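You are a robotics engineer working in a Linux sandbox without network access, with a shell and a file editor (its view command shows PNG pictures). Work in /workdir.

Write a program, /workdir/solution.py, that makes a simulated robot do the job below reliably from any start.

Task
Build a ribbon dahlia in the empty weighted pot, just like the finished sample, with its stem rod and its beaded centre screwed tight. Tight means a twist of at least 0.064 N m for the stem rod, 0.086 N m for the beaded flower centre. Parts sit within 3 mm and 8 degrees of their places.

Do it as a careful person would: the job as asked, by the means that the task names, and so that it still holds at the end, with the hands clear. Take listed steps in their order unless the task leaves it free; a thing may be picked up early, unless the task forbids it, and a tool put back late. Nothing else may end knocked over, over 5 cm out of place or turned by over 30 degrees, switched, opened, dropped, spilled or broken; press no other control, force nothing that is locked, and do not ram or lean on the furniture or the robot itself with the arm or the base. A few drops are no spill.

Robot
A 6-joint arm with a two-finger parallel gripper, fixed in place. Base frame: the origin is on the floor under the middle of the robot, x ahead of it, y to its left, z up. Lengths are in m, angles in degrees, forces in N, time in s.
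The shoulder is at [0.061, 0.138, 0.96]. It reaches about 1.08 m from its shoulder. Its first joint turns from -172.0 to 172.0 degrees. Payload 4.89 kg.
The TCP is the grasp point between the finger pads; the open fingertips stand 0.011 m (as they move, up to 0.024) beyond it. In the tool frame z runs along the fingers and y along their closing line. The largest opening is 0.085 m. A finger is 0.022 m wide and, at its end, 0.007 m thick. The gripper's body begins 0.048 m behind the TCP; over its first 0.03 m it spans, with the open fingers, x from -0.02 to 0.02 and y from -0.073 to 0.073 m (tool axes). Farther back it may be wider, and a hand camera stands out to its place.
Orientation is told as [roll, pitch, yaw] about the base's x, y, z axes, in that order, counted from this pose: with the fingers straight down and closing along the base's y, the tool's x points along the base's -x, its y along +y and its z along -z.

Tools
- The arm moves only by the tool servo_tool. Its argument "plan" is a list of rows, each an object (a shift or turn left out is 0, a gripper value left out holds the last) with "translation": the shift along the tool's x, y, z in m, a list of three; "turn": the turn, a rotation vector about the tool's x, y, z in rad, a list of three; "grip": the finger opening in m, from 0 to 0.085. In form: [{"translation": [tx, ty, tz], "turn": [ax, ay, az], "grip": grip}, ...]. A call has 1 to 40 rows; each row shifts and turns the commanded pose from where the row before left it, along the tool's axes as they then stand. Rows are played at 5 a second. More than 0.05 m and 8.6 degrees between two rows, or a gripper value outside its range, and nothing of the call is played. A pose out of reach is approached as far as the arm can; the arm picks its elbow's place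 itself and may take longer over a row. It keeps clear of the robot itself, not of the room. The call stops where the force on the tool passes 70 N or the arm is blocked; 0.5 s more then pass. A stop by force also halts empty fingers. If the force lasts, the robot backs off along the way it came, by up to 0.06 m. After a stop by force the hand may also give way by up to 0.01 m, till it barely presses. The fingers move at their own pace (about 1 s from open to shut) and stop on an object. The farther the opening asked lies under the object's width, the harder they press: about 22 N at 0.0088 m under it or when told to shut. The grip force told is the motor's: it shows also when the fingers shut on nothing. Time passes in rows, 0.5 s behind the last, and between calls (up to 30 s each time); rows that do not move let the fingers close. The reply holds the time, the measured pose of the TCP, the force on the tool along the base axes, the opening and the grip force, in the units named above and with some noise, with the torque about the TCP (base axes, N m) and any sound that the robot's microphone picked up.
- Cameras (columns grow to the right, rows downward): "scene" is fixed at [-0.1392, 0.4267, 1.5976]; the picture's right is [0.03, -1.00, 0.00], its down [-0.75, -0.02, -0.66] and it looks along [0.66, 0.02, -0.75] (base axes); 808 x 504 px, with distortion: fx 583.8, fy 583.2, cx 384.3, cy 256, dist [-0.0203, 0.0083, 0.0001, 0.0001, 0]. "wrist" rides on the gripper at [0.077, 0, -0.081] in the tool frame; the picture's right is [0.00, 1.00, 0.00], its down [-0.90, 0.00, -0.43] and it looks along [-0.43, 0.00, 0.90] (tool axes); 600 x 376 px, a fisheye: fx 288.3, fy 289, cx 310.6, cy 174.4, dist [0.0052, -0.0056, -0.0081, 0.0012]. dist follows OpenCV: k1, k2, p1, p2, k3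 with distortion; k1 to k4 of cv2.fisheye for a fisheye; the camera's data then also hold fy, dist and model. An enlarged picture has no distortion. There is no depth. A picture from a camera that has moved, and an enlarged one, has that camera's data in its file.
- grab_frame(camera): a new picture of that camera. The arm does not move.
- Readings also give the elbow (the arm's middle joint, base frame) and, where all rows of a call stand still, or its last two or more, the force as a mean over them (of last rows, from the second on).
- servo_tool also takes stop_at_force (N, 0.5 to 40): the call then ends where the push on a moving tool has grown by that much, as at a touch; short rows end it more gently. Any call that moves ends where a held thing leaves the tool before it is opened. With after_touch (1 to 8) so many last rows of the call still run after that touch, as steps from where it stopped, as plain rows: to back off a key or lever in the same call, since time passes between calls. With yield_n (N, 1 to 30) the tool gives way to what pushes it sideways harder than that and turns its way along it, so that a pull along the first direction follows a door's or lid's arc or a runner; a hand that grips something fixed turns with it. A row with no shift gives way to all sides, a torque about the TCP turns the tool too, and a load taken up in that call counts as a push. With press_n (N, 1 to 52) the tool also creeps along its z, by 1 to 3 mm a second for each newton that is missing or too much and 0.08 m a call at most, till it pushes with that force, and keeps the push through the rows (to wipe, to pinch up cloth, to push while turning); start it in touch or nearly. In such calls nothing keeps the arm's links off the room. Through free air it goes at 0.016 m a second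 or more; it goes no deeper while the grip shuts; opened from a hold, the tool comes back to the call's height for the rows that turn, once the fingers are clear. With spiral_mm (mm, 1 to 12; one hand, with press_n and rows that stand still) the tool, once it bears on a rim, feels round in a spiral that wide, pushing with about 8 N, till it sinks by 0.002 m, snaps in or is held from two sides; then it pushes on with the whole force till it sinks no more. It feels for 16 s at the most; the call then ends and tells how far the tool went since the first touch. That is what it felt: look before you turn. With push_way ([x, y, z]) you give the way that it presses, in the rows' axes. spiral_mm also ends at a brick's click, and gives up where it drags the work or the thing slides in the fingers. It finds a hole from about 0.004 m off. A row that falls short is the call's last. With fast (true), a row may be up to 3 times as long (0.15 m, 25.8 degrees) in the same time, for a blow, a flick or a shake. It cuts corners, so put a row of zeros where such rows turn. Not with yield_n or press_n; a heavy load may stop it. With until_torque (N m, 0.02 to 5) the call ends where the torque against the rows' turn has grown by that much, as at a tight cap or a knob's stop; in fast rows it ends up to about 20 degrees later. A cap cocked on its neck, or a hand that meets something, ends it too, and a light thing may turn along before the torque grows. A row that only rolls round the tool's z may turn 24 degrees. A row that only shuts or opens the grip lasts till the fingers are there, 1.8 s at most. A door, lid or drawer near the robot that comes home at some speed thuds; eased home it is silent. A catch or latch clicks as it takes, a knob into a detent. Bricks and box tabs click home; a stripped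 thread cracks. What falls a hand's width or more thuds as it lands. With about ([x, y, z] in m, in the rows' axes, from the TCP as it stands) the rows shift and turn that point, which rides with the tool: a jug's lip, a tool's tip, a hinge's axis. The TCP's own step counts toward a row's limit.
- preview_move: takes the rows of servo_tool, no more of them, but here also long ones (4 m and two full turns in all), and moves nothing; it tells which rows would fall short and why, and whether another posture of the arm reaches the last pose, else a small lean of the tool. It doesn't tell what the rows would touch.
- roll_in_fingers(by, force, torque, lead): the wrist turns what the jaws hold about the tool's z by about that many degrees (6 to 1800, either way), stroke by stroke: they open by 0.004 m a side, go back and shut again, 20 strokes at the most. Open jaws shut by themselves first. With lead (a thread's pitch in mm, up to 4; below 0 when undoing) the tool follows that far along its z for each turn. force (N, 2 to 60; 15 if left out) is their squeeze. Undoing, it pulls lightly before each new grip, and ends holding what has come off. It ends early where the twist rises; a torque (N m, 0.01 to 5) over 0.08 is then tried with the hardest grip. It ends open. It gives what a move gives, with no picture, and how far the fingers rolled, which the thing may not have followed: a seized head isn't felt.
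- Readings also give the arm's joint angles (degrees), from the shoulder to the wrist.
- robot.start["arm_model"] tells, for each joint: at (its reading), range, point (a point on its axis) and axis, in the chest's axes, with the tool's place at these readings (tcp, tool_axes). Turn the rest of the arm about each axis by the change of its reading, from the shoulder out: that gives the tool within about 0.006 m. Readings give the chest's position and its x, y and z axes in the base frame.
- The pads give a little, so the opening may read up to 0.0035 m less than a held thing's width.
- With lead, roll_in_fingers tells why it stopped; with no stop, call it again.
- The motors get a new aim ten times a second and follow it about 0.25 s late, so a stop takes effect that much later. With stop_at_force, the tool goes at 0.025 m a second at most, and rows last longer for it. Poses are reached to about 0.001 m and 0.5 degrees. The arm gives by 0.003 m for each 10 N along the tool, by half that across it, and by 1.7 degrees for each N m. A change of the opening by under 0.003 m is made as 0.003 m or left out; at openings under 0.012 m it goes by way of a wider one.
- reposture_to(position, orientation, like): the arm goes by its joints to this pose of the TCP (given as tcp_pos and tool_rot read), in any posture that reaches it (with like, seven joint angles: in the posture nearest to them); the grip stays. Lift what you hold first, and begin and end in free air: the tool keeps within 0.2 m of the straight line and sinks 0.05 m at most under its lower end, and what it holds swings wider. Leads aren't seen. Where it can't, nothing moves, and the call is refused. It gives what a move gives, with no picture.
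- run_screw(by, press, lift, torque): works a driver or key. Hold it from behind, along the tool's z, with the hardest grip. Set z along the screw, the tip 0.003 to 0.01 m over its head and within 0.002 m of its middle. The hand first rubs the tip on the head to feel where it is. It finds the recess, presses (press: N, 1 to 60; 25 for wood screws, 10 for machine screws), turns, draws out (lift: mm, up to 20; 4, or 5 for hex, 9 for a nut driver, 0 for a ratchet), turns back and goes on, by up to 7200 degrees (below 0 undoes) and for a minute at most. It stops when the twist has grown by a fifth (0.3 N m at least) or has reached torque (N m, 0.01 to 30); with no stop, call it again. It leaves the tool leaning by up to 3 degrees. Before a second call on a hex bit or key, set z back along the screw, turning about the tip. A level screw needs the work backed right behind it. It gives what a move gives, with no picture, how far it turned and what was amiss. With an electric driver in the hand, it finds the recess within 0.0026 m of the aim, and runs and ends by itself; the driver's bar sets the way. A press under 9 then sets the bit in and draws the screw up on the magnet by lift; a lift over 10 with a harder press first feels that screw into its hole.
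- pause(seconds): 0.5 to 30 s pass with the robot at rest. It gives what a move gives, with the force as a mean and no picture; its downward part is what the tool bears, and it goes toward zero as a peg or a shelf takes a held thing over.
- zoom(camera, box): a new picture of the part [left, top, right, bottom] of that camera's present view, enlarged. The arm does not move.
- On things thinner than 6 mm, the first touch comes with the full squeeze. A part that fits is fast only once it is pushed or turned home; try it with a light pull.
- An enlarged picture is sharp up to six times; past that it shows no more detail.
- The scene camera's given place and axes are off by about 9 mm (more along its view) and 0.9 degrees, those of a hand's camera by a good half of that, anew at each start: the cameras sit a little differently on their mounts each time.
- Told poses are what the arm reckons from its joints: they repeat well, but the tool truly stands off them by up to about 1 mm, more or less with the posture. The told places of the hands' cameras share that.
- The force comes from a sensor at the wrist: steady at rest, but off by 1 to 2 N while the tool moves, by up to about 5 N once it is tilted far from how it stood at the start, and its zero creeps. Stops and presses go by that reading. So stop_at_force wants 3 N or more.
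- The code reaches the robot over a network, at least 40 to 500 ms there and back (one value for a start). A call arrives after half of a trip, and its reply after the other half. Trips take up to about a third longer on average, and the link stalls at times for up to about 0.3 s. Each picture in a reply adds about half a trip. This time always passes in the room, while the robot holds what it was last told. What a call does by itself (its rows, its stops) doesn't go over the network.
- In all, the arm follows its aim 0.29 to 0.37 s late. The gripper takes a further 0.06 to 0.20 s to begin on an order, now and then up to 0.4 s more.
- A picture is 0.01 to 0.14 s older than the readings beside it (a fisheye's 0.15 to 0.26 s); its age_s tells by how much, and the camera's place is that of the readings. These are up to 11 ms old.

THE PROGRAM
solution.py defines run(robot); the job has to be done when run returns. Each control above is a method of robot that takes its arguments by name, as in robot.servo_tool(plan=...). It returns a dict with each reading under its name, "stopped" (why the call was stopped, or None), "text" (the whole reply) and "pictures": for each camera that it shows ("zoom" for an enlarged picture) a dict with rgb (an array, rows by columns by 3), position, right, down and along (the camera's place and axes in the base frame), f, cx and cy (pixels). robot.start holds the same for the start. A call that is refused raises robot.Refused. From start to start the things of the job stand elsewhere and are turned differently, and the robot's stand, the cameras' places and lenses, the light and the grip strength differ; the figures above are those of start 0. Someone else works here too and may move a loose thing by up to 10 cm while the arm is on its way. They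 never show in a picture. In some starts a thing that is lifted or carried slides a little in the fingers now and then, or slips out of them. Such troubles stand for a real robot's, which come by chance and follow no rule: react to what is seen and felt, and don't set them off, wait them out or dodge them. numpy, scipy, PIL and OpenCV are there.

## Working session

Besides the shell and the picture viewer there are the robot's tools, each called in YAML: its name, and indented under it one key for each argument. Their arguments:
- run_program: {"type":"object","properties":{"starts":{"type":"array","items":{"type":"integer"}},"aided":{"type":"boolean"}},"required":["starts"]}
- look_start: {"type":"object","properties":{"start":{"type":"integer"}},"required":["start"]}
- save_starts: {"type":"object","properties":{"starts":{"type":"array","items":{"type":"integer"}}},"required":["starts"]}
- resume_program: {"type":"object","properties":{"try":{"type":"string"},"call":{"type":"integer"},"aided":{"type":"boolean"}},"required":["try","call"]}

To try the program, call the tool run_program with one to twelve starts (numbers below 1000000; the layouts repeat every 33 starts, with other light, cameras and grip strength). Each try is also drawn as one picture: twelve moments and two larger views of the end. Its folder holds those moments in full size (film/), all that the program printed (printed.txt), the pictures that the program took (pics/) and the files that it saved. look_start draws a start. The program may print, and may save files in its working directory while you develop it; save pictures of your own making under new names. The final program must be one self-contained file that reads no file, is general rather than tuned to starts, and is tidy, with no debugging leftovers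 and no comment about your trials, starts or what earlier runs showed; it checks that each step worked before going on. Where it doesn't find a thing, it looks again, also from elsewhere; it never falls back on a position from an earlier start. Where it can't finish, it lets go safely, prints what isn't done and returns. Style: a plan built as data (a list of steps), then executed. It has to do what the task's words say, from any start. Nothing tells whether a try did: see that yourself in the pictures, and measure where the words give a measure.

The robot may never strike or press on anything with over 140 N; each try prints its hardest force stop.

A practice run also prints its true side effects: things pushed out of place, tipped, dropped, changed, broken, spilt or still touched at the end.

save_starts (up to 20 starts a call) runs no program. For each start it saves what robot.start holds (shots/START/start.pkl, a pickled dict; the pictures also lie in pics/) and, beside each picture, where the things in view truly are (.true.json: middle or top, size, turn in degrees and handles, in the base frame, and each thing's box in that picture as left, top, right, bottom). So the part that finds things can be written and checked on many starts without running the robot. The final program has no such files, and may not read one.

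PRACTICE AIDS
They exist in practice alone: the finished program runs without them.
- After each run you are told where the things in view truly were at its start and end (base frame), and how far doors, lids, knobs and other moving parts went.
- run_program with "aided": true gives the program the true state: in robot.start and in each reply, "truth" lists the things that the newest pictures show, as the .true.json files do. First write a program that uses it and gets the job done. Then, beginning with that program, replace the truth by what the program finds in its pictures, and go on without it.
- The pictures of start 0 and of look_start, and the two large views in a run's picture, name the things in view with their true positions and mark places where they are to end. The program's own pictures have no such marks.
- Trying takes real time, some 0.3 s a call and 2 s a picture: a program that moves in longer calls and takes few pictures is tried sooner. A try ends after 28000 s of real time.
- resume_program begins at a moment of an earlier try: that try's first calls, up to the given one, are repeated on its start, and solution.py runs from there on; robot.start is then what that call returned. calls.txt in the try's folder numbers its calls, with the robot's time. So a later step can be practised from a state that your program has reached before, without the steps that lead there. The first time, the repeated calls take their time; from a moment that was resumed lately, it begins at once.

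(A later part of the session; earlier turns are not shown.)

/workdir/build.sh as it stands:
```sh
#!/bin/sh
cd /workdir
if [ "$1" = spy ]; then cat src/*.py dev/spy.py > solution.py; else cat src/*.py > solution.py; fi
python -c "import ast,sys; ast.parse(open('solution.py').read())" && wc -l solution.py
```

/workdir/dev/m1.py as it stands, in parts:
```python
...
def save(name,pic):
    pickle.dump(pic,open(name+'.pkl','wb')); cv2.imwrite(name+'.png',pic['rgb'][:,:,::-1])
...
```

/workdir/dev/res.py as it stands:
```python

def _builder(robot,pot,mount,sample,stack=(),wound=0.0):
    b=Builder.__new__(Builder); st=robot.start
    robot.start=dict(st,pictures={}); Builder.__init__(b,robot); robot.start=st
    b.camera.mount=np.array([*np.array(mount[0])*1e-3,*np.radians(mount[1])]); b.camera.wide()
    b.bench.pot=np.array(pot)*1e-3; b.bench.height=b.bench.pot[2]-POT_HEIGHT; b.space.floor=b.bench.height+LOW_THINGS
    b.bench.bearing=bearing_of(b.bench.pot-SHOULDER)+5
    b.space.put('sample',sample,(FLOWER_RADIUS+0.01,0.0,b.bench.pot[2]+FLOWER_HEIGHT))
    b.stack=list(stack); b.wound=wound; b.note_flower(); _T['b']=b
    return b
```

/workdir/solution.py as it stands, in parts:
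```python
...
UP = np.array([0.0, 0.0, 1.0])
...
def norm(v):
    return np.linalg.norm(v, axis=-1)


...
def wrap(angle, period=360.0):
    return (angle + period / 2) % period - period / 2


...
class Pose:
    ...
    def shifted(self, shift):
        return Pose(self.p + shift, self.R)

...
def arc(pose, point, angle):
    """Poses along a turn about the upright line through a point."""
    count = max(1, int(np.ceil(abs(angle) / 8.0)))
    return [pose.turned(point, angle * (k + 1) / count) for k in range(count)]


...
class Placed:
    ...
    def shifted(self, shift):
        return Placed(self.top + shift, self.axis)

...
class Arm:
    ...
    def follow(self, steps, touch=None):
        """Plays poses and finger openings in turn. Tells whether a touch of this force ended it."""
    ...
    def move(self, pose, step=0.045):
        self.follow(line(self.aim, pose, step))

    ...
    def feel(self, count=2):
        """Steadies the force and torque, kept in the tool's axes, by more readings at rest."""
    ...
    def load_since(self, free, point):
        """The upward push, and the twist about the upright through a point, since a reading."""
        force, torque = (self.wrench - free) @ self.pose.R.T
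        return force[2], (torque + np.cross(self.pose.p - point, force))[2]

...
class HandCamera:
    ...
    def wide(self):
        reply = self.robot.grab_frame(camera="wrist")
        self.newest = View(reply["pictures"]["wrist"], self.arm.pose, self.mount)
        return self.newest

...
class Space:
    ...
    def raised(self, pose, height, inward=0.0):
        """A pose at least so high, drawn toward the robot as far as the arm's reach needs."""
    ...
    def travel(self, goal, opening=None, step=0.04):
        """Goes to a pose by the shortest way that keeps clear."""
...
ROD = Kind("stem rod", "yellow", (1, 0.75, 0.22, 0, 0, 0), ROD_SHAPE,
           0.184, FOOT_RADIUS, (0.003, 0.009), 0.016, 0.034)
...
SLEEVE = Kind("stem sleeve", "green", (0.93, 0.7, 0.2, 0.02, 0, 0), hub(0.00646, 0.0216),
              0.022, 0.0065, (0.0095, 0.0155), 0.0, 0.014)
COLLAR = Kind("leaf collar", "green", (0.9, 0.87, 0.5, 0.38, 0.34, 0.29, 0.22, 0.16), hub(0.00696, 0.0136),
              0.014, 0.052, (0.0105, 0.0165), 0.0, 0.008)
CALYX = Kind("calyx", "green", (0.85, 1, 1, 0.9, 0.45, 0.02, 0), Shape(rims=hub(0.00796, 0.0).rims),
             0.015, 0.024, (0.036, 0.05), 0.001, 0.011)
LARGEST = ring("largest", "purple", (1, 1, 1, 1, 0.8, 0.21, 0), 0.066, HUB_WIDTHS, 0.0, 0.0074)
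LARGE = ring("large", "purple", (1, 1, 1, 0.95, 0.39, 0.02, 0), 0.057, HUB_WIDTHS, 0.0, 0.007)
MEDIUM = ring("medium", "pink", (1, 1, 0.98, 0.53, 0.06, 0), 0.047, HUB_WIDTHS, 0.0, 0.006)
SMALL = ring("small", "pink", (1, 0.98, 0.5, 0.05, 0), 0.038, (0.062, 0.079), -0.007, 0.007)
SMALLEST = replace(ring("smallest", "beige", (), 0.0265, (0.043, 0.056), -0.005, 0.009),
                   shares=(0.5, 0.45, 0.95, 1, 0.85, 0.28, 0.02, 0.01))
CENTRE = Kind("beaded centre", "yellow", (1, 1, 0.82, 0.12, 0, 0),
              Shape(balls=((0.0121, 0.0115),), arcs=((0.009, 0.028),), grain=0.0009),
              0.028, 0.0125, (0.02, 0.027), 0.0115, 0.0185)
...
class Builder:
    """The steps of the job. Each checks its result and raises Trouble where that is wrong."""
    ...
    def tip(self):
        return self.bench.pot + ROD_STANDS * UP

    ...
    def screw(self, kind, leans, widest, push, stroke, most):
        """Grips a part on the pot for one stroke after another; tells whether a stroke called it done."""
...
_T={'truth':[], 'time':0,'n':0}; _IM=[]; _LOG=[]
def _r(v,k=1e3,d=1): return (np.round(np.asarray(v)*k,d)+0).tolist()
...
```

```bash
cd /workdir && cp dev/solution_032.py solution.py; cat runs/033_start432/log.txt | cut -c1-250; grep -l "undo\|loose" runs/*/log.txt runs/*/printed.txt 2>/dev/null | head; ls runs | head -60 | tr '\n' ' '
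```

```text
     0 see_on_pot  c6 su 0.56 top [636.5, 549.8, 1007.2] tilt 0.2 off [3.7, -1.0, 0.2] | beaded flowe d[-0.5, 2.2] z[0.979, 1.007] tilt 0
start pot:-64.0 rod:109.0 cen:70.0
undo -40 -29 -29 -30 -29 -39 -29 -29 -19 -28 0 -29 -38 -28 pot:-63.0 rod:125.0 cen:89.0
do 82 82 111 101 182 232 282 263 pot:-64.0 rod:109.0 cen:59.0
do 302 312 241 312 292 232 252 382 pot:-65.0 rod:108.0 cen:47.0
do 402 382 362 332 283 203 272 233 pot:-69.0 rod:104.0 cen:37.0
do 181 371 361 50 50 40 40 31 pot:-76.0 rod:96.0 cen:10.0
     2 see_on_pot  c91 su 0.54 top [637.9, 550.0, 1006.6] tilt 0.1 off [1.4, 0.2, -0.4] | beaded flowe d[-0.9, 2.0] z[0.979, 1.007] tilt 0
runs/033_start432/log.txt
runs/033_start432/printed.txt
002_start1 004_start0 005_start0 006_start0 007_start0 008_start0 009_start2 010_start2 011_start2 012_start2 013_start2 014_start17 015_start17 016_start0 016_start18 016_start22 016_start27 016_start31 016_start32 016_start5 016_start8 017_start17 017_start2 018_start17 018_start2 019_start2 020_start2 021_start100 021_start104 021_start107 021_start117 022_start107 023_start104 024_start199 024_start203 024_start205 024_start207 024_start213 024_start217 024_start220 024_start223 024_start226 024_start228 030_start203 030_start207 030_start232 030_start238 030_start250 030_start258 030_start260 031_start429 031_start432 031_start433 031_start435 031_start439 031_start440 031_start441 031_start442 031_start443 031_start454 
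```

```bash
cd /workdir && for r in 006_start0 007_start0 008_start0 010_start2 011_start2 012_start2 013_start2 019_start2 020_start2; do echo "## $r $(wc -l < runs/$r/calls.txt)"; head -c 1300 runs/$r/printed.txt; echo; done
```

```text
## 006_start0 53
go 2.6 [0.8787, 0.2457, 1.0003] [0.1, 0.2, 19.9] F [0.0, 0.2, -0.2] T [-0.04, 0.0, 0.01] g 0.0297 0.1 None []
zero 3.6 [0.8789, 0.2453, 1.0] [0.1, 0.1, 19.9] F [0.0, 0.1, 0.1] T [-0.01, 0.0, 0.01] g 0.0297 0.1 None ['mean force: [-0.15, 0.17, 0.05]']
zero 4.5 [0.8788, 0.2454, 1.0] [0.1, 0.1, 19.9] F [0.0, -0.1, -0.3] T [0.02, 0.0, 0.01] g 0.0297 0.2 None ['mean force: [-0.16, 0.18, 0.08]']
zero 5.5 [0.8788, 0.2453, 1.0] [0.1, 0.1, 19.9] F [0.0, 0.0, 0.3] T [0.01, 0.0, 0.01] g 0.0297 0.1 None ['mean force: [-0.15, 0.19, 0.07]']
pause 7.1 [0.8788, 0.2454, 1.0] [0.1, 0.1, 19.9] F [-0.1, 0.2, -0.1] T [-0.03, -0.01, 0.01] g 0.0297 0.0 None ['mean force: [-0.19, 0.18, 0.11]']
again 8.1 [0.8797, 0.2465, 0.9998] [0.1, 0.1, 19.9] F [-0.7, 0.0, 0.0] T [0.0, -0.09, 0.02] g 0.0297 0.0 None []
again 9.0 [0.8786, 0.2456, 1.0008] [-0.1, -0.4, 19.9] F [0.1, 0.0, 0.5] T [-0.01, 0.01, 0.01] g 0.0297 0.2 None []
again 10.0 [0.8787, 0.2459, 0.9993] [0.1, 0.1, 20.4] F [-0.2, 0.3, 0.5] T [-0.06, -0.04, 0.03] g 0.0297 0.0 None []
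0.2mm 11.0 [0.8787, 0.2459, 0.9993] [0.1, 0.1, 20.4] F [-0.1, 0.2, 0.5] T [-0.03, -0.01, 0.02] g 0.0297 0.1 None []
0.2mm 11.9 [0.879, 0.2465, 0.9994] [0.1, 0.1, 20.4] F [-0.2, -0.2, 0.4] T [0.03, -0.03, 0.03] g 0.0297 0.1 None []
0.2mm 12.9 [0.8791, 0.2462, 0.9996] [0.1, 0.1,
## 007_start0 71
go 3.5 [ 600.  480. 1000.] err [ 1.  -0.9  0.7] [ 0.1  0.2 -0. ] [30.8, 32.1, 0.0, 69.2, 101.2, 89.8, -7.2] [0.1, 0.3, 0.5] [-0.04, 0.03, 0.01] None
ax0 5.4 [ 600.3  480.  1000. ] err [ 0.5 -0.7  0.4] [ 0.1  0.2 -0. ] [30.8, 32.1, 0.0, 69.2, 101.3, 89.8, -7.2] [0.1, -0.4, 0.5] [0.06, 0.02, 0.01] None
ax0 6.3 [ 600.6  480.  1000. ] err [ 0.2 -0.7  0.4] [ 0.1  0.2 -0. ] [30.8, 32.1, 0.0, 69.2, 101.3, 89.8, -7.2] [0.1, -0.1, 0.2] [0.03, 0.02, 0.0] None
ax0 7.3 [ 600.9  480.  1000. ] err [-0.1 -0.7  0.4] [ 0.1  0.2 -0. ] [30.8, 32.1, 0.0, 69.2, 101.3, 89.8, -7.2] [0.2, -0.2, 0.3] [0.03, 0.04, 0.01] None
ax0 8.3 [ 601.2  480.  1000. ] err [ 0.3  0.3 -0.8] [ 0.1  0.2 -0. ] [30.8, 32.3, 0.0, 69.0, 101.3, 89.8, -7.1] [0.2, -0.2, 0.4] [0.03, 0.03, 0.01] None
ax0 9.3 [ 601.5  480.  1000. ] err [ 0.   0.2 -0.6] [ 0.1  0.2 -0. ] [30.8, 32.3, 0.0, 69.1, 101.3, 89.8, -7.2] [0.2, -0.1, 0.5] [0.01, 0.04, 0.01] None
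ax0 10.2 [ 601.8  480.  1000. ] err [-0.3  0.2 -0.7] [ 0.1  0.2 -0. ] [30.8, 32.3, 0.0, 69.1, 101.3, 89.8, -7.2] [0.4, -0.4, 0.3] [0.05, 0.05, 0.01] None
ax0 11.2 [ 602.1  480.  1000. ] err [ 0.4  0.  -0.4] [ 0.1  0.2 -0. ] [30.8, 32.4, 0.0, 68.9, 101.2, 89.8, -7.2] [0.1, -0.2, 0.7] [0.02, 0.01, 0.0] None
ax0 12.2 [ 602.4  480.  1000. ] err [ 0.1  0.1 -0.5] [ 0.1  0.2 -0. ] [30.8, 32.
## 008_start0 65
at 3.7 [0.8791, 0.2454, 0.9404] [0.0, -18.0, 8.0] F [-0.3, 0.3, -0.5] T [-0.04, -0.06, -0.01] g 0.0297 0.1 None []
grip 5.3 [0.8792, 0.2455, 0.94] [0.0, -18.0, 8.0] F [-0.7, 0.1, -0.5] T [0.04, -0.1, 0.0] g 0.0059 20.0 None ['mean force: [-0.53, 0.1, -0.45]']
up 7.5 [0.8789, 0.2455, 1.0] [-0.1, -18.0, 8.0] F [-0.9, -0.3, -1.6] T [0.04, -0.17, -0.01] g 0.0059 20.4 None []
over 11.2 [0.5978, 0.4777, 0.9872] [-0.2, -18.1, 81.2] F [-1.7, -0.6, -0.5] T [0.11, -0.23, -0.04] g 0.0059 20.7 None []
a3 7.42 times; it has an f, cx and cy of its own
in 13.1 [0.5977, 0.4779, 0.9806] [-0.1, -18.3, 81.2] F [-1.3, 1.3, 0.8] T [0.2, -0.14, -0.02] g 0.0059 20.8 stopped in row 6: the force on the tool changed by as much as was asked; the commanded pose now lies on the row's line, as far along as the tool got ["stopped in row 6: the force on the tool changed by as much as was asked; the commanded pose now lies on the row's line, as far along as the tool got"]
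   truth [{'name': 'stem rod', 'centre': [0.598, 0.477, 0.902], 'size': [0.019, 0.019, 0.184], 'yaw': 36.0, 'tilt': 0, 'foot_top_z': [0.81, 0.994]}]
  stroke 18.6 [0.5982, 0.4774, 0.9803] [-0.3, -18.2, -19.2] F [0.7, -0.8, -4.2] T [-0.03, 0.04, 0.02] g 0.0059 20.6 None []
   truth [{'name': 'stem rod', 'centre': [0.598, 0.477, 0.902], 'size': [
## 010_start2 50
at 144.9 [0.5855, 0.4971, 0.8398] [0.3, -35.1, 58.1] F [-0.2, -1.3, 1.2] T [0.01, 0.01, 0.09] g 0.04 0.1 None []
Traceback (most recent call last):
  File "solution.py", line 92, in run
    zoom_on(a,C,0.03,'c0')
    ~~~~~~~^^^^^^^^^^^^^^^
  File "solution.py", line 67, in zoom_on
    w=wrist_now(a); c=project(w,P)[0]; h=w['f']*rad/np.linalg.norm(P-w['position'])
  File "solution.py", line 61, in wrist_now
    w=a.r.start['pictures']['wrist']; p0=np.array(a.r.start['tcp_pos']); Rs=rpy2R(a.r.start['tool_rot'])
      ~~~~~~~~~~~~~~~~~~~~~^^^^^^^^^
KeyError: 'wrist'

## 011_start2 257
at 148.1 [0.5859, 0.4968, 0.8386] [0.2, -35.1, 58.2] F [-0.6, -1.6, 1.1] T [0.05, -0.04, 0.05] g 0.04 0.1 None []
c0 4.05 times; it has an f, cx and cy of its own
grip 150.7 [0.5858, 0.4969, 0.8387] [0.2, -35.0, 58.3] F [-0.8, -1.3, 1.2] T [0.02, 0.0, 0.11] g 0.0188 24.8 None ['mean force: [-0.74, -1.5, 1.33]']
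press 152.4 [0.5857, 0.4968, 0.8386] [0.1, -35.4, 58.3] F [0.7, 0.1, 8.7] T [0.11, -0.06, 0.05] g 0.0188 24.9 None []
c1 4.06 times; it has an f, cx and cy of its own
t 0.159 154.4 [0.5856, 0.4968, 0.8387] [0.2, -35.4, 57.5] F [-1.6, -1.6, 9.1] T [0.06, -0.07, 0.14] g 0.0188 24.4 None []
t 0.196 155.7 [0.5854, 0.4969, 0.8387] [0.2, -35.4, 56.6] F [-1.1, -2.5, 8.7] T [0.08, -0.08, 0.18] g 0.0188 25.0 None []
   truth [{'name': 'stem rod', 'centre': [0.592, 0.507, 0.896], 'size': [0.019, 0.019, 0.184], 'yaw': 134.0, 'tilt': 0, 'foot_top_z': [0.804, 0.988]}]
   truth [{'name': 'weighted pot', 'centre': [0.592, 0.507, 0.786], 'size': [0.106, 0.106, 0.052], 'yaw': -44.0, 'tilt': 0, 'foot_top_z': [0.76, 0.812]}]
t 0.141 158.4 [0.585, 0.497, 0.8386] [0.1, -35.6, 55.5] F [-0.6, -1.7, 9.4] T [0.01, -0.01, 0.14] g 0.0188 24.8 None []
t 0.183 159.7 [0.5848, 0.4971, 0.8386] [0.2, -35.6, 54.6] F [-0.8, -1.1, 9.4] T [0.03, -0.08, 0.15] g 0.0188 25.0 None []
t 0.216 160.9 [0.5847, 0.4972
## 012_start2 88
calyx 0 down 8.4 [0.4071, 0.4809, 0.8056] [0.0, -0.1, 42.9] F [-0.1, 0.1, 0.7] T [-0.02, -0.02, 0.02] g 0.0604 0.1 None []
grip 10.7 [0.4072, 0.481, 0.806] [0.1, -0.1, 42.9] F [-0.1, -0.1, 3.2] T [0.0, 0.01, 0.03] g 0.048 25.3 None ['mean force: [-0.06, -0.11, 2.02]']
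lift 12.6 [0.4073, 0.4808, 0.836] [0.0, -0.1, 42.9] F [-0.5, -0.1, -0.3] T [0.01, -0.08, 0.0] g 0.048 24.4 None []
     [([0.407, 0.48, 0.815], 133.0, 0, [0.808, 0.823])]
     [([0.407, 0.48, 0.785], 133.0, 0, [0.778, 0.793])]
calyx 30 down 23.2 [0.4067, 0.4802, 0.8055] [0.0, -0.1, 13.1] F [0.2, 0.1, 0.3] T [-0.03, 0.02, 0.01] g 0.0596 0.0 None []
grip 25.5 [0.4067, 0.4802, 0.8058] [0.0, -0.1, 13.1] F [0.1, 0.1, 0.5] T [-0.02, 0.02, 0.01] g 0.0412 24.5 None ['mean force: [0.0, -0.02, 0.57]']
lift 27.4 [0.4069, 0.4802, 0.8357] [0.0, -0.1, 13.1] F [0.1, 0.0, 0.0] T [-0.01, 0.0, 0.0] g 0.0412 24.3 None []
     [([0.408, 0.48, 0.816], 133.0, 0, [0.808, 0.823])]
     [([0.407, 0.48, 0.785], 133.0, 0, [0.778, 0.793])]
calyx 15 down 38.5 [0.4073, 0.4801, 0.8055] [0.1, -0.1, 58.0] F [0.2, -0.3, 0.4] T [0.04, 0.01, 0.01] g 0.06 0.1 None []
grip 41.1 [0.4074, 0.4801, 0.8058] [0.1, -0.1, 58.0] F [-0.3, -0.2, 0.5] T [0.03, -0.05, 0.01] g 0.046 24.5 None ['mean force: [0.0, -0.14, 0.61]']
lift 42.9 [0.4075, 0.4803, 0.8365] [0.1,
## 013_start2 117
b0 7.28 times; it has an f, cx and cy of its own
at 146.6 [0.7604, 0.1711, 0.813] [0.2, 0.2, 2.9] F [0.0, 0.2, 0.4] T [-0.03, -0.02, 0.01] g 0.04 0.1 None []
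grip 148.3 [0.7604, 0.1711, 0.8131] [-0.3, -0.1, 2.9] F [0.1, 0.3, 0.3] T [-0.07, 0.0, 0.0] g 0.0244 25.2 None ['mean force: [0.01, 0.2, 0.38]']
b1 4.98 times; it has an f, cx and cy of its own
over 164.2 [0.5916, 0.5069, 1.0262] [-0.3, -0.1, 173.6] F [-0.1, -0.2, -0.1] T [0.03, -0.04, 0.01] g 0.0244 25.0 None []
b2 5.19 times; it has an f, cx and cy of its own
touch 167.5 [0.5914, 0.5071, 1.0198] [-0.3, -0.1, 173.6] F [-1.5, -0.1, -0.1] T [-0.03, -0.03, 0.01] g 0.0244 24.8 stopped in row 8: the force on the tool changed by as much as was asked; the commanded pose now lies on the row's line, as far along as the tool got ["stopped in row 8: the force on the tool changed by as much as was asked; the commanded pose now lies on the row's line, as far along as the tool got"]
0.03510000000000002
   truth [{'name': 'beaded flower centre', 'centre': [0.592, 0.507, 0.999], 'size': [0.025, 0.025, 0.028], 'yaw': 124.0, 'tilt': 0, 'foot_top_z': [0.985, 1.013]}]
  stroke 174.1 [0.5916, 0.5064, 1.019] [-0.1, -0.1, -107.3] tw 0.010 0.020 4.1 [-1.5, 0.0, 2.8] [0.06, 0.2, 0.02] 0.0244 
   truth [{'name': 'beaded flower centre', 'centre': [0.
## 019_start2 338
start [0.5975 0.5108 1.0349] 0.0128
off [-0.3  0.  -0.6] stopped False end [ -0.4   0.1 -24.1] f [-0.1 -0.3  0.3]
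off [ 1.7 -0.3  0. ] stopped True end [ 1.5 -0.1 -3.5] f [ 0.  -0.3  0.6]
off [ 1.5 -0.1  0.5] stopped True end [ 1.4 -0.1 -3.5] f [-0.6 -0.2  0.8]
off [ 3.4  0.3 -0.5] stopped True end [ 3.8  0.2 -2.6] f [ 0.3 -0.1  0.5]
off [-1.3 -0.4  0. ] stopped True end [-0.8 -0.6 -3.7] f [ 0.5  0.6 -0.1]
off [-2.4  0.3  0. ] stopped True end [-2.2  0.7 -2.5] f [-0.1  0.2  1.1]
off [-3.   0.2 -0.2] stopped True end [-3.6 -0.4 -2.2] f [0.1 0.2 0.9]
off [0.4 1.1 0.1] stopped True end [ 0.2  0.7 -4.2] f [-0.7 -0.5 -0.8]
off [-0.2  1.6  0. ] stopped True end [ 0.1  0.9 -3.7] f [-0.4 -0.8  0.9]
off [-0.7  2.8  0.3] stopped True end [-0.5  3.  -2.7] f [-0.4  0.1  0.5]
off [ 0.  -1.6 -0.1] stopped True end [-0.1 -0.8 -4.5] f [-0.   0.4 -0.2]
off [ 0.1 -2.6  0.1] stopped True end [ 0.  -2.6 -2.5] f [ 0.1 -0.2  1. ]
off [ 0.6 -3.6 -0.4] stopped True end [ 0.7 -3.5 -2.3] f [-0.1 -0.   0.7]
off [ 1.   1.6 -0.4] stopped True end [ 0.9  1.3 -3.1] f [-0.2 -0.4  0.1]
off [-1.  -1.1 -0.3] stopped True end [-0.7 -0.5 -3.8] f [0.5 1.  0.7]
off [ 1.7 -1.7  0. ] stopped True end [ 1.6 -1.7 -2.6] f [ 0.5 -0.   0.7]
off [-1.4  1.4 -0.6] stopped True end [-0.9  1.5 -3.7] f [ 0.5 -1.3  1.5]

## 020_start2 367
C off [1.4, 0.0, 0.5] [([1.2, -0.2, -0.9], [-0.6, -0.1, 2.4]), ([1.0, -0.2, -1.2], [-0.9, -0.4, 4.5]), ([0.8, 0.1, -3.3], [-0.4, -0.1, 0.3]), ([0.6, -0.3, -4.5], [-0.1, 0.0, 0.4]), ([0.3, -0.4, -5.6], [-0.1, -0.2, 0.2])]
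C off [-0.1, -1.6, -0.2] [([-0.1, -1.6, -0.3], [-0.1, -0.2, 3.1]), ([-0.1, -1.3, -0.6], [-0.2, 0.0, 4.6]), ([-0.2, -1.2, -0.9], [-0.2, 0.3, 4.3]), ([0.0, -1.2, -1.1], [-0.8, 1.4, 4.8]), ([-0.1, -1.3, -5.7], [0.2, 0.3, 0.5])]
C off [-1.5, 1.0, 0.1] [([-1.4, 1.0, 0.0], [-0.1, 0.2, 2.8]), ([-1.1, 0.9, -0.3], [0.0, 0.1, 4.3]), ([-1.4, 0.8, -0.6], [1.6, -0.3, 4.7]), ([-1.3, 1.0, -5.2], [0.5, 0.2, -0.2]), ([-1.1, 0.7, -5.9], [0.7, 0.2, 0.2])]
C off [3.3, -0.6, 0.2] [([3.6, -0.2, 0.2], [-0.9, -0.6, 3.1]), ([3.0, -0.3, -0.1], [-1.3, -0.6, 5.2]), ([2.9, -0.3, -0.3], [-1.5, -0.4, 6.6]), ([3.5, -0.3, -0.4], [-2.0, -0.5, 8.7]), ([2.7, -0.1, -0.5], [-1.6, -0.6, 7.6])]
A off [1.5, 0.2, 0.7] [[0.9, 0.0, -7.4], [-0.2, -0.2, 0.5], None, 585.2, '']
A off [0.6, -1.5, 0.1] [[0.6, -0.7, -8.4], [-0.7, 1.7, 2.3], None, 592.5, '']
A off [-1.8, 2.0, 0.1] [[-1.1, 1.0, -0.5], [1.1, 0.6, 8.2], None, 601.2, '']
A off [3.1, -0.3, 0.5] [[3.2, -0.2, 0.3], [-0.4, -0.2, 9.1], None, 609.7, '']
B off [1.6, 0.1, 0.5] [[-1.3, -1.8, -80.0], [0.9, 4.0, 0.7], None, 642.6, '']
B off [0.3, -1.9, -0.7] [[-
```

```bash
cd /workdir && grep -v "times; it" runs/011_start2/printed.txt | awk '/truth/{match($0,/name.: .[a-z ]*/); n=substr($0,RSTART+8,RLENGTH-8); match($0,/yaw.: [-0-9.]*/); printf "[%s %s] ", substr(n,1,6), substr($0,RSTART+6,RLENGTH-6); next} /^t /{printf "%s@%s ", $2, $9; next} {print "\n" substr($0,1,150)}' | cut -c1-2500 | head -40; echo; tail -30 runs/011_start2/solution.py
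```

```text
at 148.1 [0.5859, 0.4968, 0.8386] [0.2, -35.1, 58.2] F [-0.6, -1.6, 1.1] T [0.05, -0.04, 0.05] g 0.04 0.1 None []

grip 150.7 [0.5858, 0.4969, 0.8387] [0.2, -35.0, 58.3] F [-0.8, -1.3, 1.2] T [0.02, 0.0, 0.11] g 0.0188 24.8 None ['mean force: [-0.74, -1.5, 1.33]']

press 152.4 [0.5857, 0.4968, 0.8386] [0.1, -35.4, 58.3] F [0.7, 0.1, 8.7] T [0.11, -0.06, 0.05] g 0.0188 24.9 None []
0.159@57.5] 0.196@56.6] [stem r 134.0] [weight -44.0] 0.141@55.5] 0.183@54.6] 0.216@53.4] [stem r 131.0] [weight -44.0] 0.188@52.6] 0.206@51.5] 0.211@50.7] [stem r 129.0] [weight -44.0] 0.193@47.5] 0.194@44.5] 0.158@41.5] [stem r 121.0] [weight -44.0] 0.195@38.6] 0.188@35.4] 0.317@32.6] [stem r 118.0] [weight -44.0] 
rel 179.5 [0.5821, 0.5005, 0.8381] [0.2, -35.3, 32.5] F [3.2, 0.7, 1.5] T [0.09, -0.01, 0.29] g 0.0188 24.8 None []

open 0.196 181.2 [0.5816, 0.5001, 0.8384] [0.2, -34.7, 32.4] F [-0.1, -0.7, 1.4] T [-0.02, 0.09, 0.09] g 0.04 0.0 None ['mean force: [0.46, -0.47, 0.9

0.055849962953495425
[stem r 118.0] [weight -44.0] 
stem sleeve down 198.1 [0.5941, 0.3593, 0.8126] [0.0, 0.0, 21.7] F [-0.3, 0.0, 0.8] T [-0.02, -0.07, 0.0] g 0.024 0.0 None []

grip 199.8 [0.5942, 0.3593, 0.8128] [0.0, 0.0, 21.8] F [-0.1, -0.1, 0.8] T [0.0, -0.05, 0.01] g 0.0128 24.2 None ['mean force: [-0.09, -0.02, 0.74]']

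lift 202.8 [0.5939, 0.3583, 1.0401] [0.0, 0.0, 21.8] F [-0.2, 0.1, -0.3] T [-0.02, -0.05, -0.02] g 0.0128 25.1 None []

thread 215.4 [0.5918, 0.5069, 0.956] [0.0, -0.2, 33.3] F [0.3, 0.5, -0.4] T [-0.03, -0.09, -0.01] g 0.0128 24.9 stopped in row 19: the force on the to

open 216.9 [0.5918, 0.507, 0.956] [0.0, -0.2, 33.3] F [-0.4, 0.0, -0.1] T [0.0, -0.08, -0.01] g 0.024 0.1 None ['mean force: [-0.29, 0.13, -0.09]']

[('weighted pot', [0.592, 0.507, 0.786], -44.0, 0, [0.76, 0.812]), ('stem sleeve', [0.592, 0.507, 0.837], -28.0, 0, [0.826, 0.848]), ('stem sleeve', [

leaf collar down 228.9 [0.6826, 0.2501, 0.8086] [0.2, -0.1, 10.4] F [-0.3, 0.2, 0.7] T [-0.03, -0.08, 0.0] g 0.024 0.1 None []

grip 230.6 [0.6826, 0.2501, 0.8087] [0.2, -0.1, 10.4] F [-0.2, 0.0, 0.8] T [-0.01, -0.06, 0.0] g 0.014 24.5 None ['mean force: [-0.23, 0.11, 0.67]']

lift 233.6 [0.6821, 0.2501, 1.0408] [0.2, -0.1, 10.4] F [-0.2, 0.1, 0.1] T [-0.02, -0.04, -0.02] g 0.014 25.4 None []

thread 246.6 [0.5918, 0.5069, 0.9498] [0.2, -0.3, 33.1] F [-0.3, -0.2, 0.4] T [0.01, -0.07, 0.0] g 0.014 24.3 None []

open 248.1 [0.5918, 0.5069, 0.95] [-0.3, -0.3, 33.1] F [-0.3, 0.0, 0.8] T [-0.02, -0.07, 0.01] g 0.024 0.0 None ['mean force: [-0.27, -0.18, 0.64]']

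[('weighted pot', [0.592, 0.507, 0.786], -44.0, 0, [0.76, 0.812]), ('leaf collar', [0.592, 0.507, 0.855], -34.0, 0, [0.848, 0.862]), ('leaf collar', [

stem sleeve down 259.2 [0.6278, 0.3224, 0.8122] [0.1, -0.2, 17.8] F [-0.2, -0.2, 0.3] T [0.04, -0.06, 0.0] g 0.024 0.2 None []

grip 260.9 [0.6279, 0.3224, 0.8123] [0.1, -0.2, 17.3] F [-0.1, -0.1, 0.5] T [0.0, -0.04, 0.0] g 0.0128 24.4 None ['mean force: [-0.23, -0.09, 0.51]']

    brief('grip',a.grip(0))
    brief('press',a.go(tip(C-[0,0,0.004],R),R,step=0.002))
    zoom_on(a,C,0.03,'c1')
    for i in range(14):
        R=hand(h+25-(1 if i<8 else 3)*(i+1)+(0 if i<8 else 16),L)
        o=a.go(tip(C-[0,0,0.004],R),R); brief('t %.3f'%(tw(a)/np.cos(np.radians(L))),o)
        if i%3==1: truth(a,'stem rod');truth(a,'weighted pot')
    brief('rel',a.go(tip(C,R),R)); brief('open %.3f'%tw(a),a.grip(0.04)); print(tw(a))
    a.go(tip(C,R,0.08),R); a.go(tip(C,R,0.08)+[0,0,0.15],R)
    truth(a,'stem rod');truth(a,'weighted pot')
    parts=[('stem sleeve',[0.594,0.359],0.022),('leaf collar',[0.683,0.25],0.014),('stem sleeve',[0.628,0.322],0.022),('leaf collar',[0.759,0.24],0.014),('calyx',[0.407,0.481],0.015),
      ('largest petal ring',[0.274,0.765],0.013),('large petal ring',[0.499,0.605],0.013),('medium petal ring',[0.681,0.405],0.013),('small petal ring',[0.77,0.327],0.013),('smallest petal ring',[0.429,0.688],0.013)]
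    a.go([a.p[0],a.p[1],1.04],hand(h))
    for k,(name,xy,H) in enumerate(parts):
        P=np.array([xy[0],xy[1],0.778+H]); R=hand(heading(P))
        a.go([P[0],P[1],1.04],R,grip=0.024)
        a.go(P+[0,0,0.04],R); a.settle(P+[0,0,0.032],R)
        o=a.go(P+[0,0,0.024-(0.012 if H>0.02 else 0.007)],R,step=0.002,stop_at_force=3); brief(name+' down',o)
        brief('grip',a.grip(0))
        zoom_on(a,P,0.025,'g%d'%k)
        dz=a.p[2]-0.778
        brief('lift',a.go([P[0],P[1],1.04],R))
        R=hand(h)
        a.go([pot[0],pot[1],1.04],R)
        a.settle([pot[0],pot[1],0.988+0.003+dz],R)
        zoom_on(a,pot+[0,0,0.995],0.025,'h%d'%k)
        o=a.go([pot[0],pot[1],0.988-0.038],R,step=0.004,stop_at_force=3); brief('thread',o)
        brief('open',a.grip(0.024))
        a.go([pot[0],pot[1],1.04],R)
        o=robot.zoom(camera='scene',box=[330,100,530,300]); print([(t['name'],t['centre'],t['yaw'],t['tilt'],t['foot_top_z']) for t in o['truth'] if t['name'] in (name,'weighted pot')])
```

```bash
cd /workdir && ./build.sh spy && cat dev/res.py >> solution.py && cat >> solution.py <<'E'

def _run(robot):
    b=_builder(robot,[636.3,551.8,812.0],([-0.8,-2.5,8.1],[-0.28,0.09,-0.35]),np.array([0.869,0.562,0]),
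               [ROD,SLEEVE,COLLAR,SLEEVE,COLLAR,CALYX,LARGEST,LARGE,MEDIUM,SMALL,SMALLEST,CENTRE],2200)
    def yaws():
        b.camera.wide()
        d={t['name'].split()[-1]:t.get('yaw') for t in _T['truth'] if norm((np.array(t['centre'])-b.bench.pot)[:2])<0.01}
        if 'rod' in d and 'pot' in d: return '(p%d r%d c%d)'%(d['pot'],(d['rod']-d['pot'])%360,wrap(d['centre']-d['rod']))
        return str(d)
    def go(free,label,steps,every=2):
        out=[]
        for k,s in enumerate(steps):
            b.arm.follow(arc(b.arm.aim,b.bench.pot,s)); t0=b.arm.load_since(free,b.bench.pot)[1]; b.arm.feel(2); f,t=b.arm.load_since(free,b.bench.pot)
            out.append('%.0f|%.0f'%(1e3*t0,1e3*t))
            if k%every==every-1: out.append(yaws())
        print(' '+label,'push %.0f'%f,' '.join(out))
    def stroke(free,angle):
        print(' start',yaws(),_r(b.arm.load_since(free,b.bench.pot)))
        go(free,'undo fine',[0.5]*8,4)
        go(free,'undo',[3]*20,4)
        go(free,'do',[-3]*26,2)
        go(free,'undo fine',[0.5]*10,5)
        go(free,'undo',[3]*6,3)
        return True
    _sw=Builder.sweep
    Builder.sweep=lambda s,*a:(lambda r:(r[0],r[1]-90,r[2]-90))(_sw(s,*a))
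    b.screw(CENTRE,(0,5,10),140,3.0,stroke,100)
E
```

```text
1800 solution.py
```

resume_program:
  try: "031_start432"
  call: 758
  aided: true

```text
start 432: the program ran to its end; ended at 1489 s after 249 calls; force stops 0; side effects: none; picture: runs/034_start432/film.png
truly, at the start (base frame, m): weighted pot middle [0.632, 0.552, 0.786], turned -58.0 degrees; stem sleeve middle [0.642, 0.398, 0.789], turned -50.0 degrees; leaf collar middle [0.724, 0.284, 0.785], turned -50.0 degrees; stem sleeve middle [0.674, 0.36, 0.789], turned -50.0 degrees; leaf collar middle [0.8, 0.27, 0.785], turned -50.0 degrees; calyx middle [0.406, 0.562, 0.785], turned 129.0 degrees; largest petal ring middle [0.31, 0.798, 0.785], turned -14.0 degrees; large petal ring middle [0.513, 0.669, 0.787], turned -25.0 degrees; medium petal ring middle [0.732, 0.44, 0.789], turned -50.0 degrees; small petal ring middle [0.816, 0.356, 0.79], turned -50.0 degrees; smallest petal ring middle [0.362, 0.653, 0.789], turned -47.0 degrees; stem rod middle [0.892, 0.282, 0.862], turned -50.0 degrees; beaded flower centre middle [0.796, 0.201, 0.792], turned -50.0 degrees
truly, at the end (base frame, m): weighted pot middle [0.636, 0.551, 0.786], turned -64.0 degrees; largest petal ring middle [0.636, 0.551, 0.92], turned -51.0 degrees; large petal ring middle [0.636, 0.551, 0.935], turned -44.0 degrees; medium petal ring middle [0.637, 0.55, 0.95], turned -47.0 degrees; small petal ring middle [0.636, 0.551, 0.965], turned -43.0 degrees; smallest petal ring middle [0.636, 0.55, 0.977], turned -78.0 degrees; beaded flower centre middle [0.636, 0.551, 0.993], turned 81.0 degrees; finished dahlia middle [0.864, 0.564, 0.884], turned -49.0 degrees; stem parts board middle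 [0.765, 0.339, 0.769], turned -50.0 degrees; ribbon petal middle [0.717, 0.804, 0.762], its own corners [[0.708, 0.811, 0.761], [0.715, 0.794, 0.762], [0.725, 0.8, 0.761], [0.719, 0.814, 0.761]], 100% lying open; petal board middle [0.401, 0.697, 0.769], turned -47.0 degrees; ribbon petal middle [0.761, 0.796, 0.763], its own corners [[0.753, 0.808, 0.761], [0.755, 0.789, 0.763], [0.767, 0.786, 0.763], [0.767, 0.808, 0.761]], 100% lying open; ribbon petal middle [0.761, 0.796, 0.761], its own corners [[0.772, 0.8, 0.76], [0.755, 0.804, 0.761], [0.75, 0.793, 0.761], [0.769, 0.788, 0.761]], 100% lying open; ribbon offcut middle [0.901, 0.479, 0.761], its own corners [[0.883, 0.475, 0.762], [0.9, 0.465, 0.762], [0.914, 0.486, 0.761], [0.907, 0.49, 0.761]], 100% lying open; ribbon flower middle [0.618, 0.822, 0.775], turned -45.0 degrees; glued petal middle [0.698, 0.84, 0.774], its own corners [[0.686, 0.841, 0.776], [0.707, 0.832, 0.782], [0.713, 0.836, 0.773], [0.69, 0.85, 0.765]], 74% lying open
```

```bash
cd /workdir && cp dev/solution_032.py solution.py; cat $(ls -d runs/* | tail -1)/log.txt
```

```text
 start {'pot': -64.0, 'collar': -71.0, 'ring': -96.0, 'centre': 70.0} [2150.0, 40.0]
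 undo fine push 3 -90|-40 -90|-35 -90|-30 -90|-30 {'pot': -64.0, 'collar': -71.0, 'ring': -95.0, 'centre': 72.0} -90|-35 -90|-30 -80|-30 -100|-25 {'pot': -64.0, 'collar': -70.0, 'ring': -94.0, 'centre': 74.0}
 undo push 3 -110|-30 -110|-35 -111|-41 -91|-36 {'pot': -63.0, 'collar': -59.0, 'ring': -84.0, 'centre': 86.0} -70|-30 -70|-35 -51|-26 -50|-20 {'pot': -63.0, 'collar': -48.0, 'ring': -72.0, 'centre': 98.0} -41|-31 -20|-20 -31|-31 -21|-21 {'pot': -63.0, 'collar': -36.0, 'ring': -60.0, 'centre': 110.0} -31|-21 -21|-16 -21|-26 -30|-25 {'pot': -63.0, 'collar': -24.0, 'ring': -48.0, 'centre': 122.0} -21|-21 -21|-22 -41|-27 -42|-26 {'pot': -63.0, 'collar': -12.0, 'ring': -36.0, 'centre': 134.0}
 do push 3 9|-1 -1|-1 {'pot': -63.0, 'collar': -17.0, 'ring': -42.0, 'centre': 129.0} -11|-6 10|-0 {'pot': -63.0, 'collar': -24.0, 'ring': -48.0, 'centre': 122.0} 9|4 19|-2 {'pot': -63.0, 'collar': -29.0, 'ring': -54.0, 'centre': 116.0} -2|4 9|4 {'pot': -63.0, 'collar': -35.0, 'ring': -60.0, 'centre': 111.0} 9|9 -1|-1 {'pot': -63.0, 'collar': -41.0, 'ring': -66.0, 'centre': 104.0} -1|9 38|34 {'pot': -63.0, 'collar': -47.0, 'ring': -72.0, 'centre': 99.0} 59|39 59|29 {'pot': -63.0, 'collar': -53.0, 'ring': -78.0, 'centre': 92.0} 59|34 79|44 {'pot': -63.0, 'collar': -59.0, 'ring': -83.0, 'centre': 87.0} 89|49 100|35 {'pot': -63.0, 'collar': -64.0, 'ring': -89.0, 'centre': 81.0} 100|45 90|45 {'pot': -63.0, 'collar': -70.0, 'ring': -94.0, 'centre': 75.0} 190|60 180|65 {'pot': -64.0, 'collar': -71.0, 'ring': -96.0, 'centre': 69.0} 210|85 200|81 {'pot': -64.0, 'collar': -71.0, 'ring': -96.0, 'centre': 63.0} 221|91 241|106 {'pot': -64.0, 'ring': -97.0, 'centre': 58.0}
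 undo fine push 3 61|66 -120|-45 -119|-44 -100|-49 -109|-49 {'pot': -64.0, 'ring': -96.0, 'centre': 60.0} -109|-44 -99|-54 -99|-54 -129|-49 -109|-54 {'pot': -64.0, 'ring': -94.0, 'centre': 63.0}
 undo push 3 -109|-49 -119|-49 -99|-45 {'pot': -64.0, 'ring': -86.0, 'centre': 71.0} -89|-44 -79|-39 -59|-29 {'pot': -64.0, 'ring': -78.0, 'centre': 81.0}
```

```bash
cd /workdir && ./build.sh spy && cat dev/res.py >> solution.py && cat >> solution.py <<'E'

def _run(robot):
    b=_builder(robot,[636.3,551.8,812.0],([-0.8,-2.5,8.1],[-0.28,0.09,-0.35]),np.array([0.869,0.562,0]),
               [ROD,SLEEVE,COLLAR,SLEEVE,COLLAR,CALYX,LARGEST,LARGE,MEDIUM,SMALL,SMALLEST,CENTRE],2200)
    def yaws():
        b.camera.wide()
        d={t['name'].split()[-1]:t.get('yaw') for t in _T['truth'] if norm((np.array(t['centre'])-b.bench.pot)[:2])<0.01}
        return '(p%s c%s)'%(d.get('pot'),d.get('centre'))
    def go(free,label,steps,every=2):
        out=[]
        for k,s in enumerate(steps):
            b.arm.follow(arc(b.arm.aim,b.bench.pot,s)); f,t=b.arm.load_since(free,b.bench.pot)
            out.append('%.0f'%(1e3*t))
            if k%every==every-1: out.append(yaws())
        print(' '+label,'push %.0f'%f,' '.join(out))
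    def stroke(free,angle):
        for _ in range(6):
            if b.arm.load_since(free,b.bench.pot)[0]>-4: b.arm.move(b.arm.aim.shifted(0.001*UP))
        go(free,'do',[-4]*18,3)
        return True
    b.screw(CENTRE,(0,5,10),140,1.0,stroke,100)
    b.space.travel(b.space.raised(b.arm.aim, b.tip[2] + 0.12, 0.2))
E
```

```text
1800 solution.py
```

resume_program:
  try: "031_start432"
  call: 758
  aided: true

```text
start 432: the program ran to its end; ended at 1299 s after 40 calls; force stops 0; side effects: none; picture: runs/035_start432/film.png
truly, at the start (base frame, m): weighted pot middle [0.632, 0.552, 0.786], turned -58.0 degrees; stem sleeve middle [0.642, 0.398, 0.789], turned -50.0 degrees; leaf collar middle [0.724, 0.284, 0.785], turned -50.0 degrees; stem sleeve middle [0.674, 0.36, 0.789], turned -50.0 degrees; leaf collar middle [0.8, 0.27, 0.785], turned -50.0 degrees; calyx middle [0.406, 0.562, 0.785], turned 129.0 degrees; largest petal ring middle [0.31, 0.798, 0.785], turned -14.0 degrees; large petal ring middle [0.513, 0.669, 0.787], turned -25.0 degrees; medium petal ring middle [0.732, 0.44, 0.789], turned -50.0 degrees; small petal ring middle [0.816, 0.356, 0.79], turned -50.0 degrees; smallest petal ring middle [0.362, 0.653, 0.789], turned -47.0 degrees; stem rod middle [0.892, 0.282, 0.862], turned -50.0 degrees; beaded flower centre middle [0.796, 0.201, 0.792], turned -50.0 degrees
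truly, at the end (base frame, m): weighted pot middle [0.635, 0.554, 0.786], turned -135.0 degrees; leaf collar middle [0.635, 0.554, 0.855], turned -143.0 degrees; leaf collar middle [0.635, 0.554, 0.891], turned -70.0 degrees; largest petal ring middle [0.635, 0.554, 0.92], turned -141.0 degrees; large petal ring middle [0.635, 0.554, 0.935], turned -134.0 degrees; medium petal ring middle [0.634, 0.553, 0.95], turned -138.0 degrees; small petal ring middle [0.635, 0.554, 0.965], turned -133.0 degrees; smallest petal ring middle [0.634, 0.554, 0.977], turned -168.0 degrees; beaded flower centre middle [0.635, 0.554, 0.993], turned -2.0 degrees; stem parts board middle [0.765, 0.339, 0.769], turned -50.0 degrees
```

```bash
cd /workdir && cp dev/solution_032.py solution.py; cat $(ls -d runs/* | tail -1)/log.txt
```

```text
 do push -6 16 -5 4 (p-76.0 c58.0) -6 4 -15 (p-88.0 c46.0) 5 -6 -5 (p-99.0 c34.0) 35 5 -15 (p-111.0 c22.0) 4 5 5 (p-123.0 c10.0) -5 -5 -6 (p-135.0 c-2.0)
```

```bash
cd /workdir && python - <<'E'
from PIL import Image
im=Image.open('start0/pics/000_scene.png'); print(im.size)
im.resize((im.width*2,im.height*2),Image.LANCZOS).save('/tmp/s0.png')
E
ls; ls dev; ls runs/031_start441/pics | wc -l; ls runs/031_start441/pics | head -20
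```

```text
(808, 504)
build.sh
dev
pics
runs
shots
solution.py
src
start0
view
base0.py
brief.sh
data.py
h_collect.py
holdstat.py
lay.py
m1.py
mont.py
mounts.pkl
replay.py
res.py
solution_032.py
spy.py
src_031
sub.py
t_cal.py
t_clip.py
t_dims.py
t_hold.py
t_lead.py
t_map.py
t_mask.py
t_near.py
t_onpot.py
t_parts.py
t_prof.py
t_sample.py
t_sight.py
t_spot.py
t_tilt.py
t_yaw.py
258
000_scene.json
000_scene.png
000_wrist.json
000_wrist.png
001_wrist.json
001_wrist.png
003_wrist.json
003_wrist.png
004_zoom.json
004_zoom.png
007_wrist.json
007_wrist.png
008_zoom.json
008_zoom.png
010_wrist.json
010_wrist.png
011_zoom.json
011_zoom.png
014_wrist.json
014_wrist.png
```

View /tmp/s0.png

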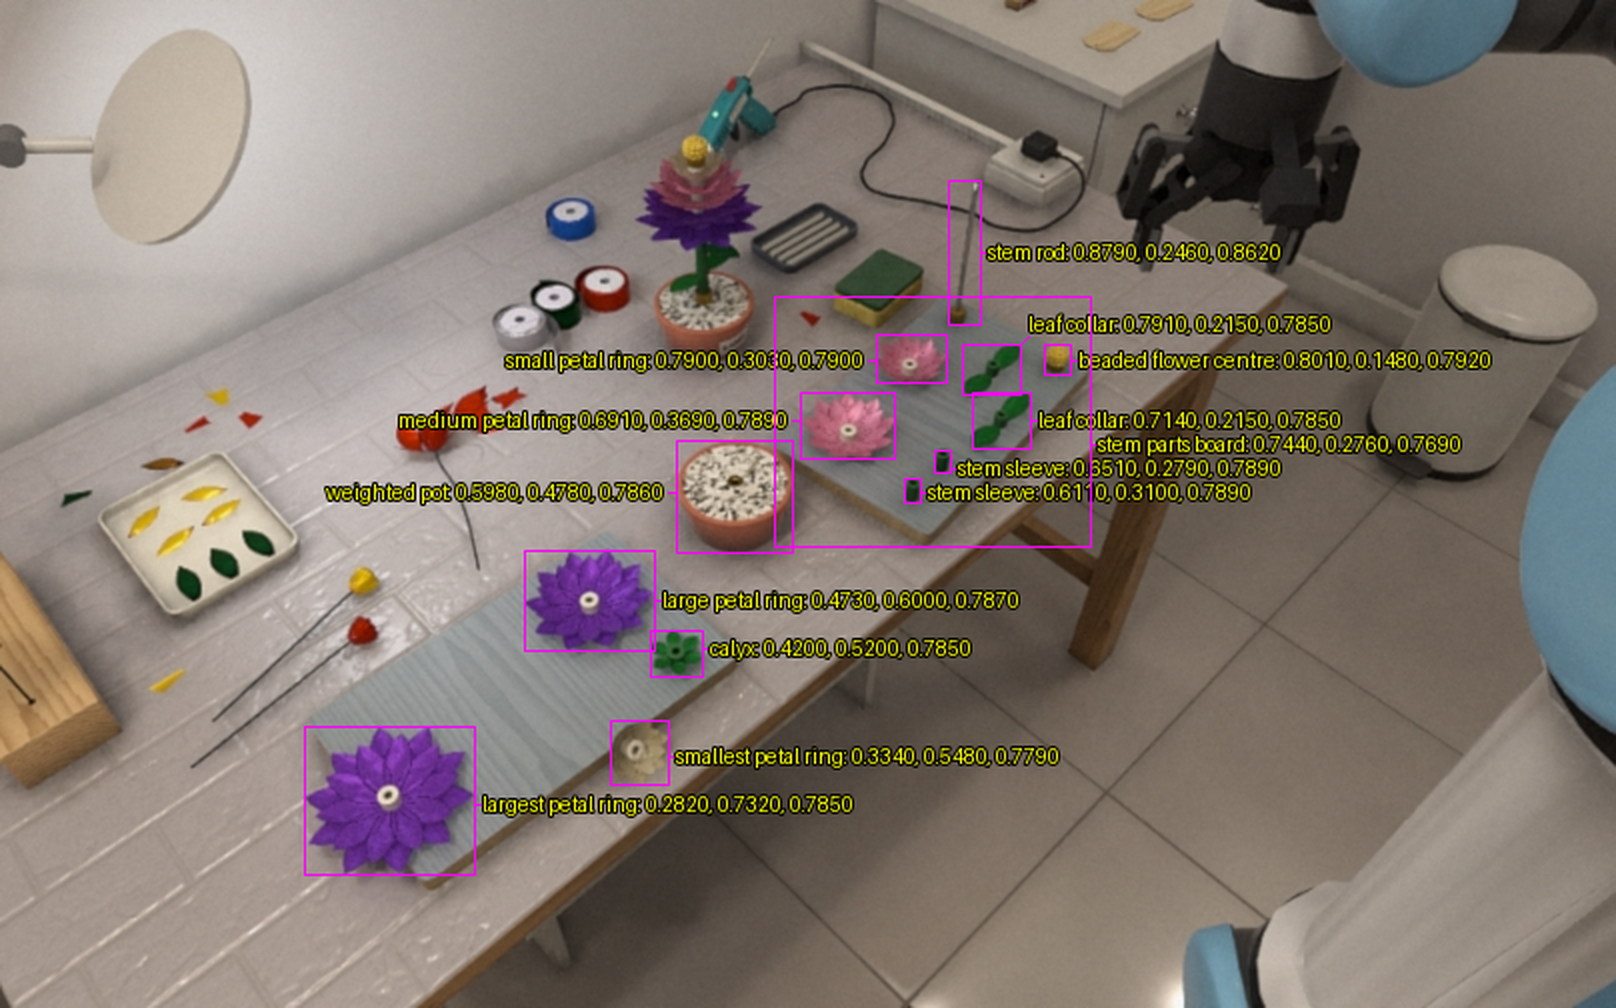

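```bash
cd /workdir && for r in runs/030_* runs/031_*; do echo -n "$r: "; grep -A1 "   leaves" $r/log.txt | grep -v '^--' | sed -e 's/== .*t [0-9]*)//' -e 's/pot:[-0-9.]*//' -e 's/rod:[-0-9.]*//' | tr '\n' ' '; echo; done; cat dev/data.py | head -60; cat dev/t_sample.py | head -50
```

```text
runs/030_start203:    leaves 140   col:140.0     leaves -149   col:140.0 col:-148.0  
runs/030_start207:    leaves 139   col:140.0     leaves -134   col:-129.0 col:140.0  
runs/030_start232:    leaves -162   col:19.0     leaves 109   col:-71.0 col:19.0  
runs/030_start238:    leaves 137   col:138.0     leaves -144   col:138.0 col:-144.0  
runs/030_start250:    leaves 134   col:-46.0     leaves -130   col:52.0 col:-46.0  
runs/030_start258:    leaves 120   col:-60.0     leaves -147   col:34.0 col:-60.0  
runs/030_start260:    leaves 132   col:-47.0     leaves -141   col:-47.0 col:40.0  
runs/031_start429:    leaves 147   col:-32.0     leaves -128   col:61.0 col:-32.0  
runs/031_start432:    leaves 135   col:-45.0     leaves -153   col:-45.0 col:28.0  
runs/031_start433:    leaves 136   col:136.0     leaves -137   col:136.0 col:43.0  
runs/031_start435:    leaves 96   col:-86.0     leaves -176   col:-86.0 col:4.0  
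runs/031_start439:    leaves 134   col:-46.0     leaves -137   col:-46.0 col:46.0  
runs/031_start440:    leaves 145   col:-35.0     leaves -121   col:-35.0 col:70.0  
runs/031_start441:    leaves 132   col:-48.0     leaves -161   col:-48.0 col:20.0  
runs/031_start442:    leaves 135   col:-45.0     leaves -138   col:-137.0 col:-45.0  
runs/031_start443:    leaves 136   col:-44.0     leaves -135   col:-44.0 col:46.0  
runs/031_start454:    leaves 146   col:146.0     leaves -132   col:146.0 col:58.0  
import pickle,numpy as np,glob,os,sys
def load_src(*names):
    g={'__name__':'__main__'}
    src=''.join(open(f).read() for f in sorted(glob.glob('/workdir/src/*.py')) if not names or os.path.basename(f)[0] in names)
    open('/tmp/cat_src.py','w').write(src)
    exec(compile(src,'/tmp/cat_src.py','exec'),g); return g
RUNS={17:'015_start17',**{s:f'016_start{s}' for s in (0,5,8,18,22,27,31,32)}}
def data(s): return pickle.load(open(f'/workdir/runs/{RUNS[s]}/data.pkl','rb'))
def sheet(imgs,out,cols,size,labels=None):
    from PIL import Image,ImageDraw
    h=int(size*max(i.shape[0]/i.shape[1] for i in imgs)); rows=(len(imgs)+cols-1)//cols
    im=Image.new('RGB',(cols*size,rows*h))
    for i,a in enumerate(imgs):
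        a=Image.fromarray(np.ascontiguousarray(a)); a=a.resize((size,int(a.size[1]*size/a.size[0])),Image.LANCZOS)
        if labels: ImageDraw.Draw(a).text((3,3),str(labels[i]),fill=(255,255,0))
        im.paste(a,((i%cols)*size,(i//cols)*h))
    im.save(out)
import json,cv2
def pics(run):
    out=[]
    for f in sorted(glob.glob(f'/workdir/runs/{run}/pics/*.png'),key=lambda f:(int(os.path.basename(f).split('_')[0]),f)):
        out.append(f)
    return out
def pic(f):
    d=json.load(open(f[:-4]+'.json')); d['rgb']=np.ascontiguousarray(cv2.imread(f)[:,:,::-1])
    for k in ('position','right','down','along'): d[k]=np.array(d[k])
    return d
from data import *
globals().update(load_src())
for run in sys.argv[1:]:
  fs=pics(run)[3:9]
  for f in fs:
    v=View(pic(f)); cm=ColourMap(v); mid=level(v.eye)+0.25*unit(level(v.axes[:,2]))+0.812*UP
    print(f[-14:],[(round(m,2),np.round(p[:2],3).tolist(),round(float(sum(cm.bands(c,Placed(p,UP))[:7].mean() for c in('green','purple'))),2)) for m,p in sorted(cm.spots('clay',POT_SHARES,mid,0.42),key=lambda x:x[0])][:5])
  sheet([pic(f)['rgb'] for f in fs[1::2]],'../view/a.png',3,600)
```

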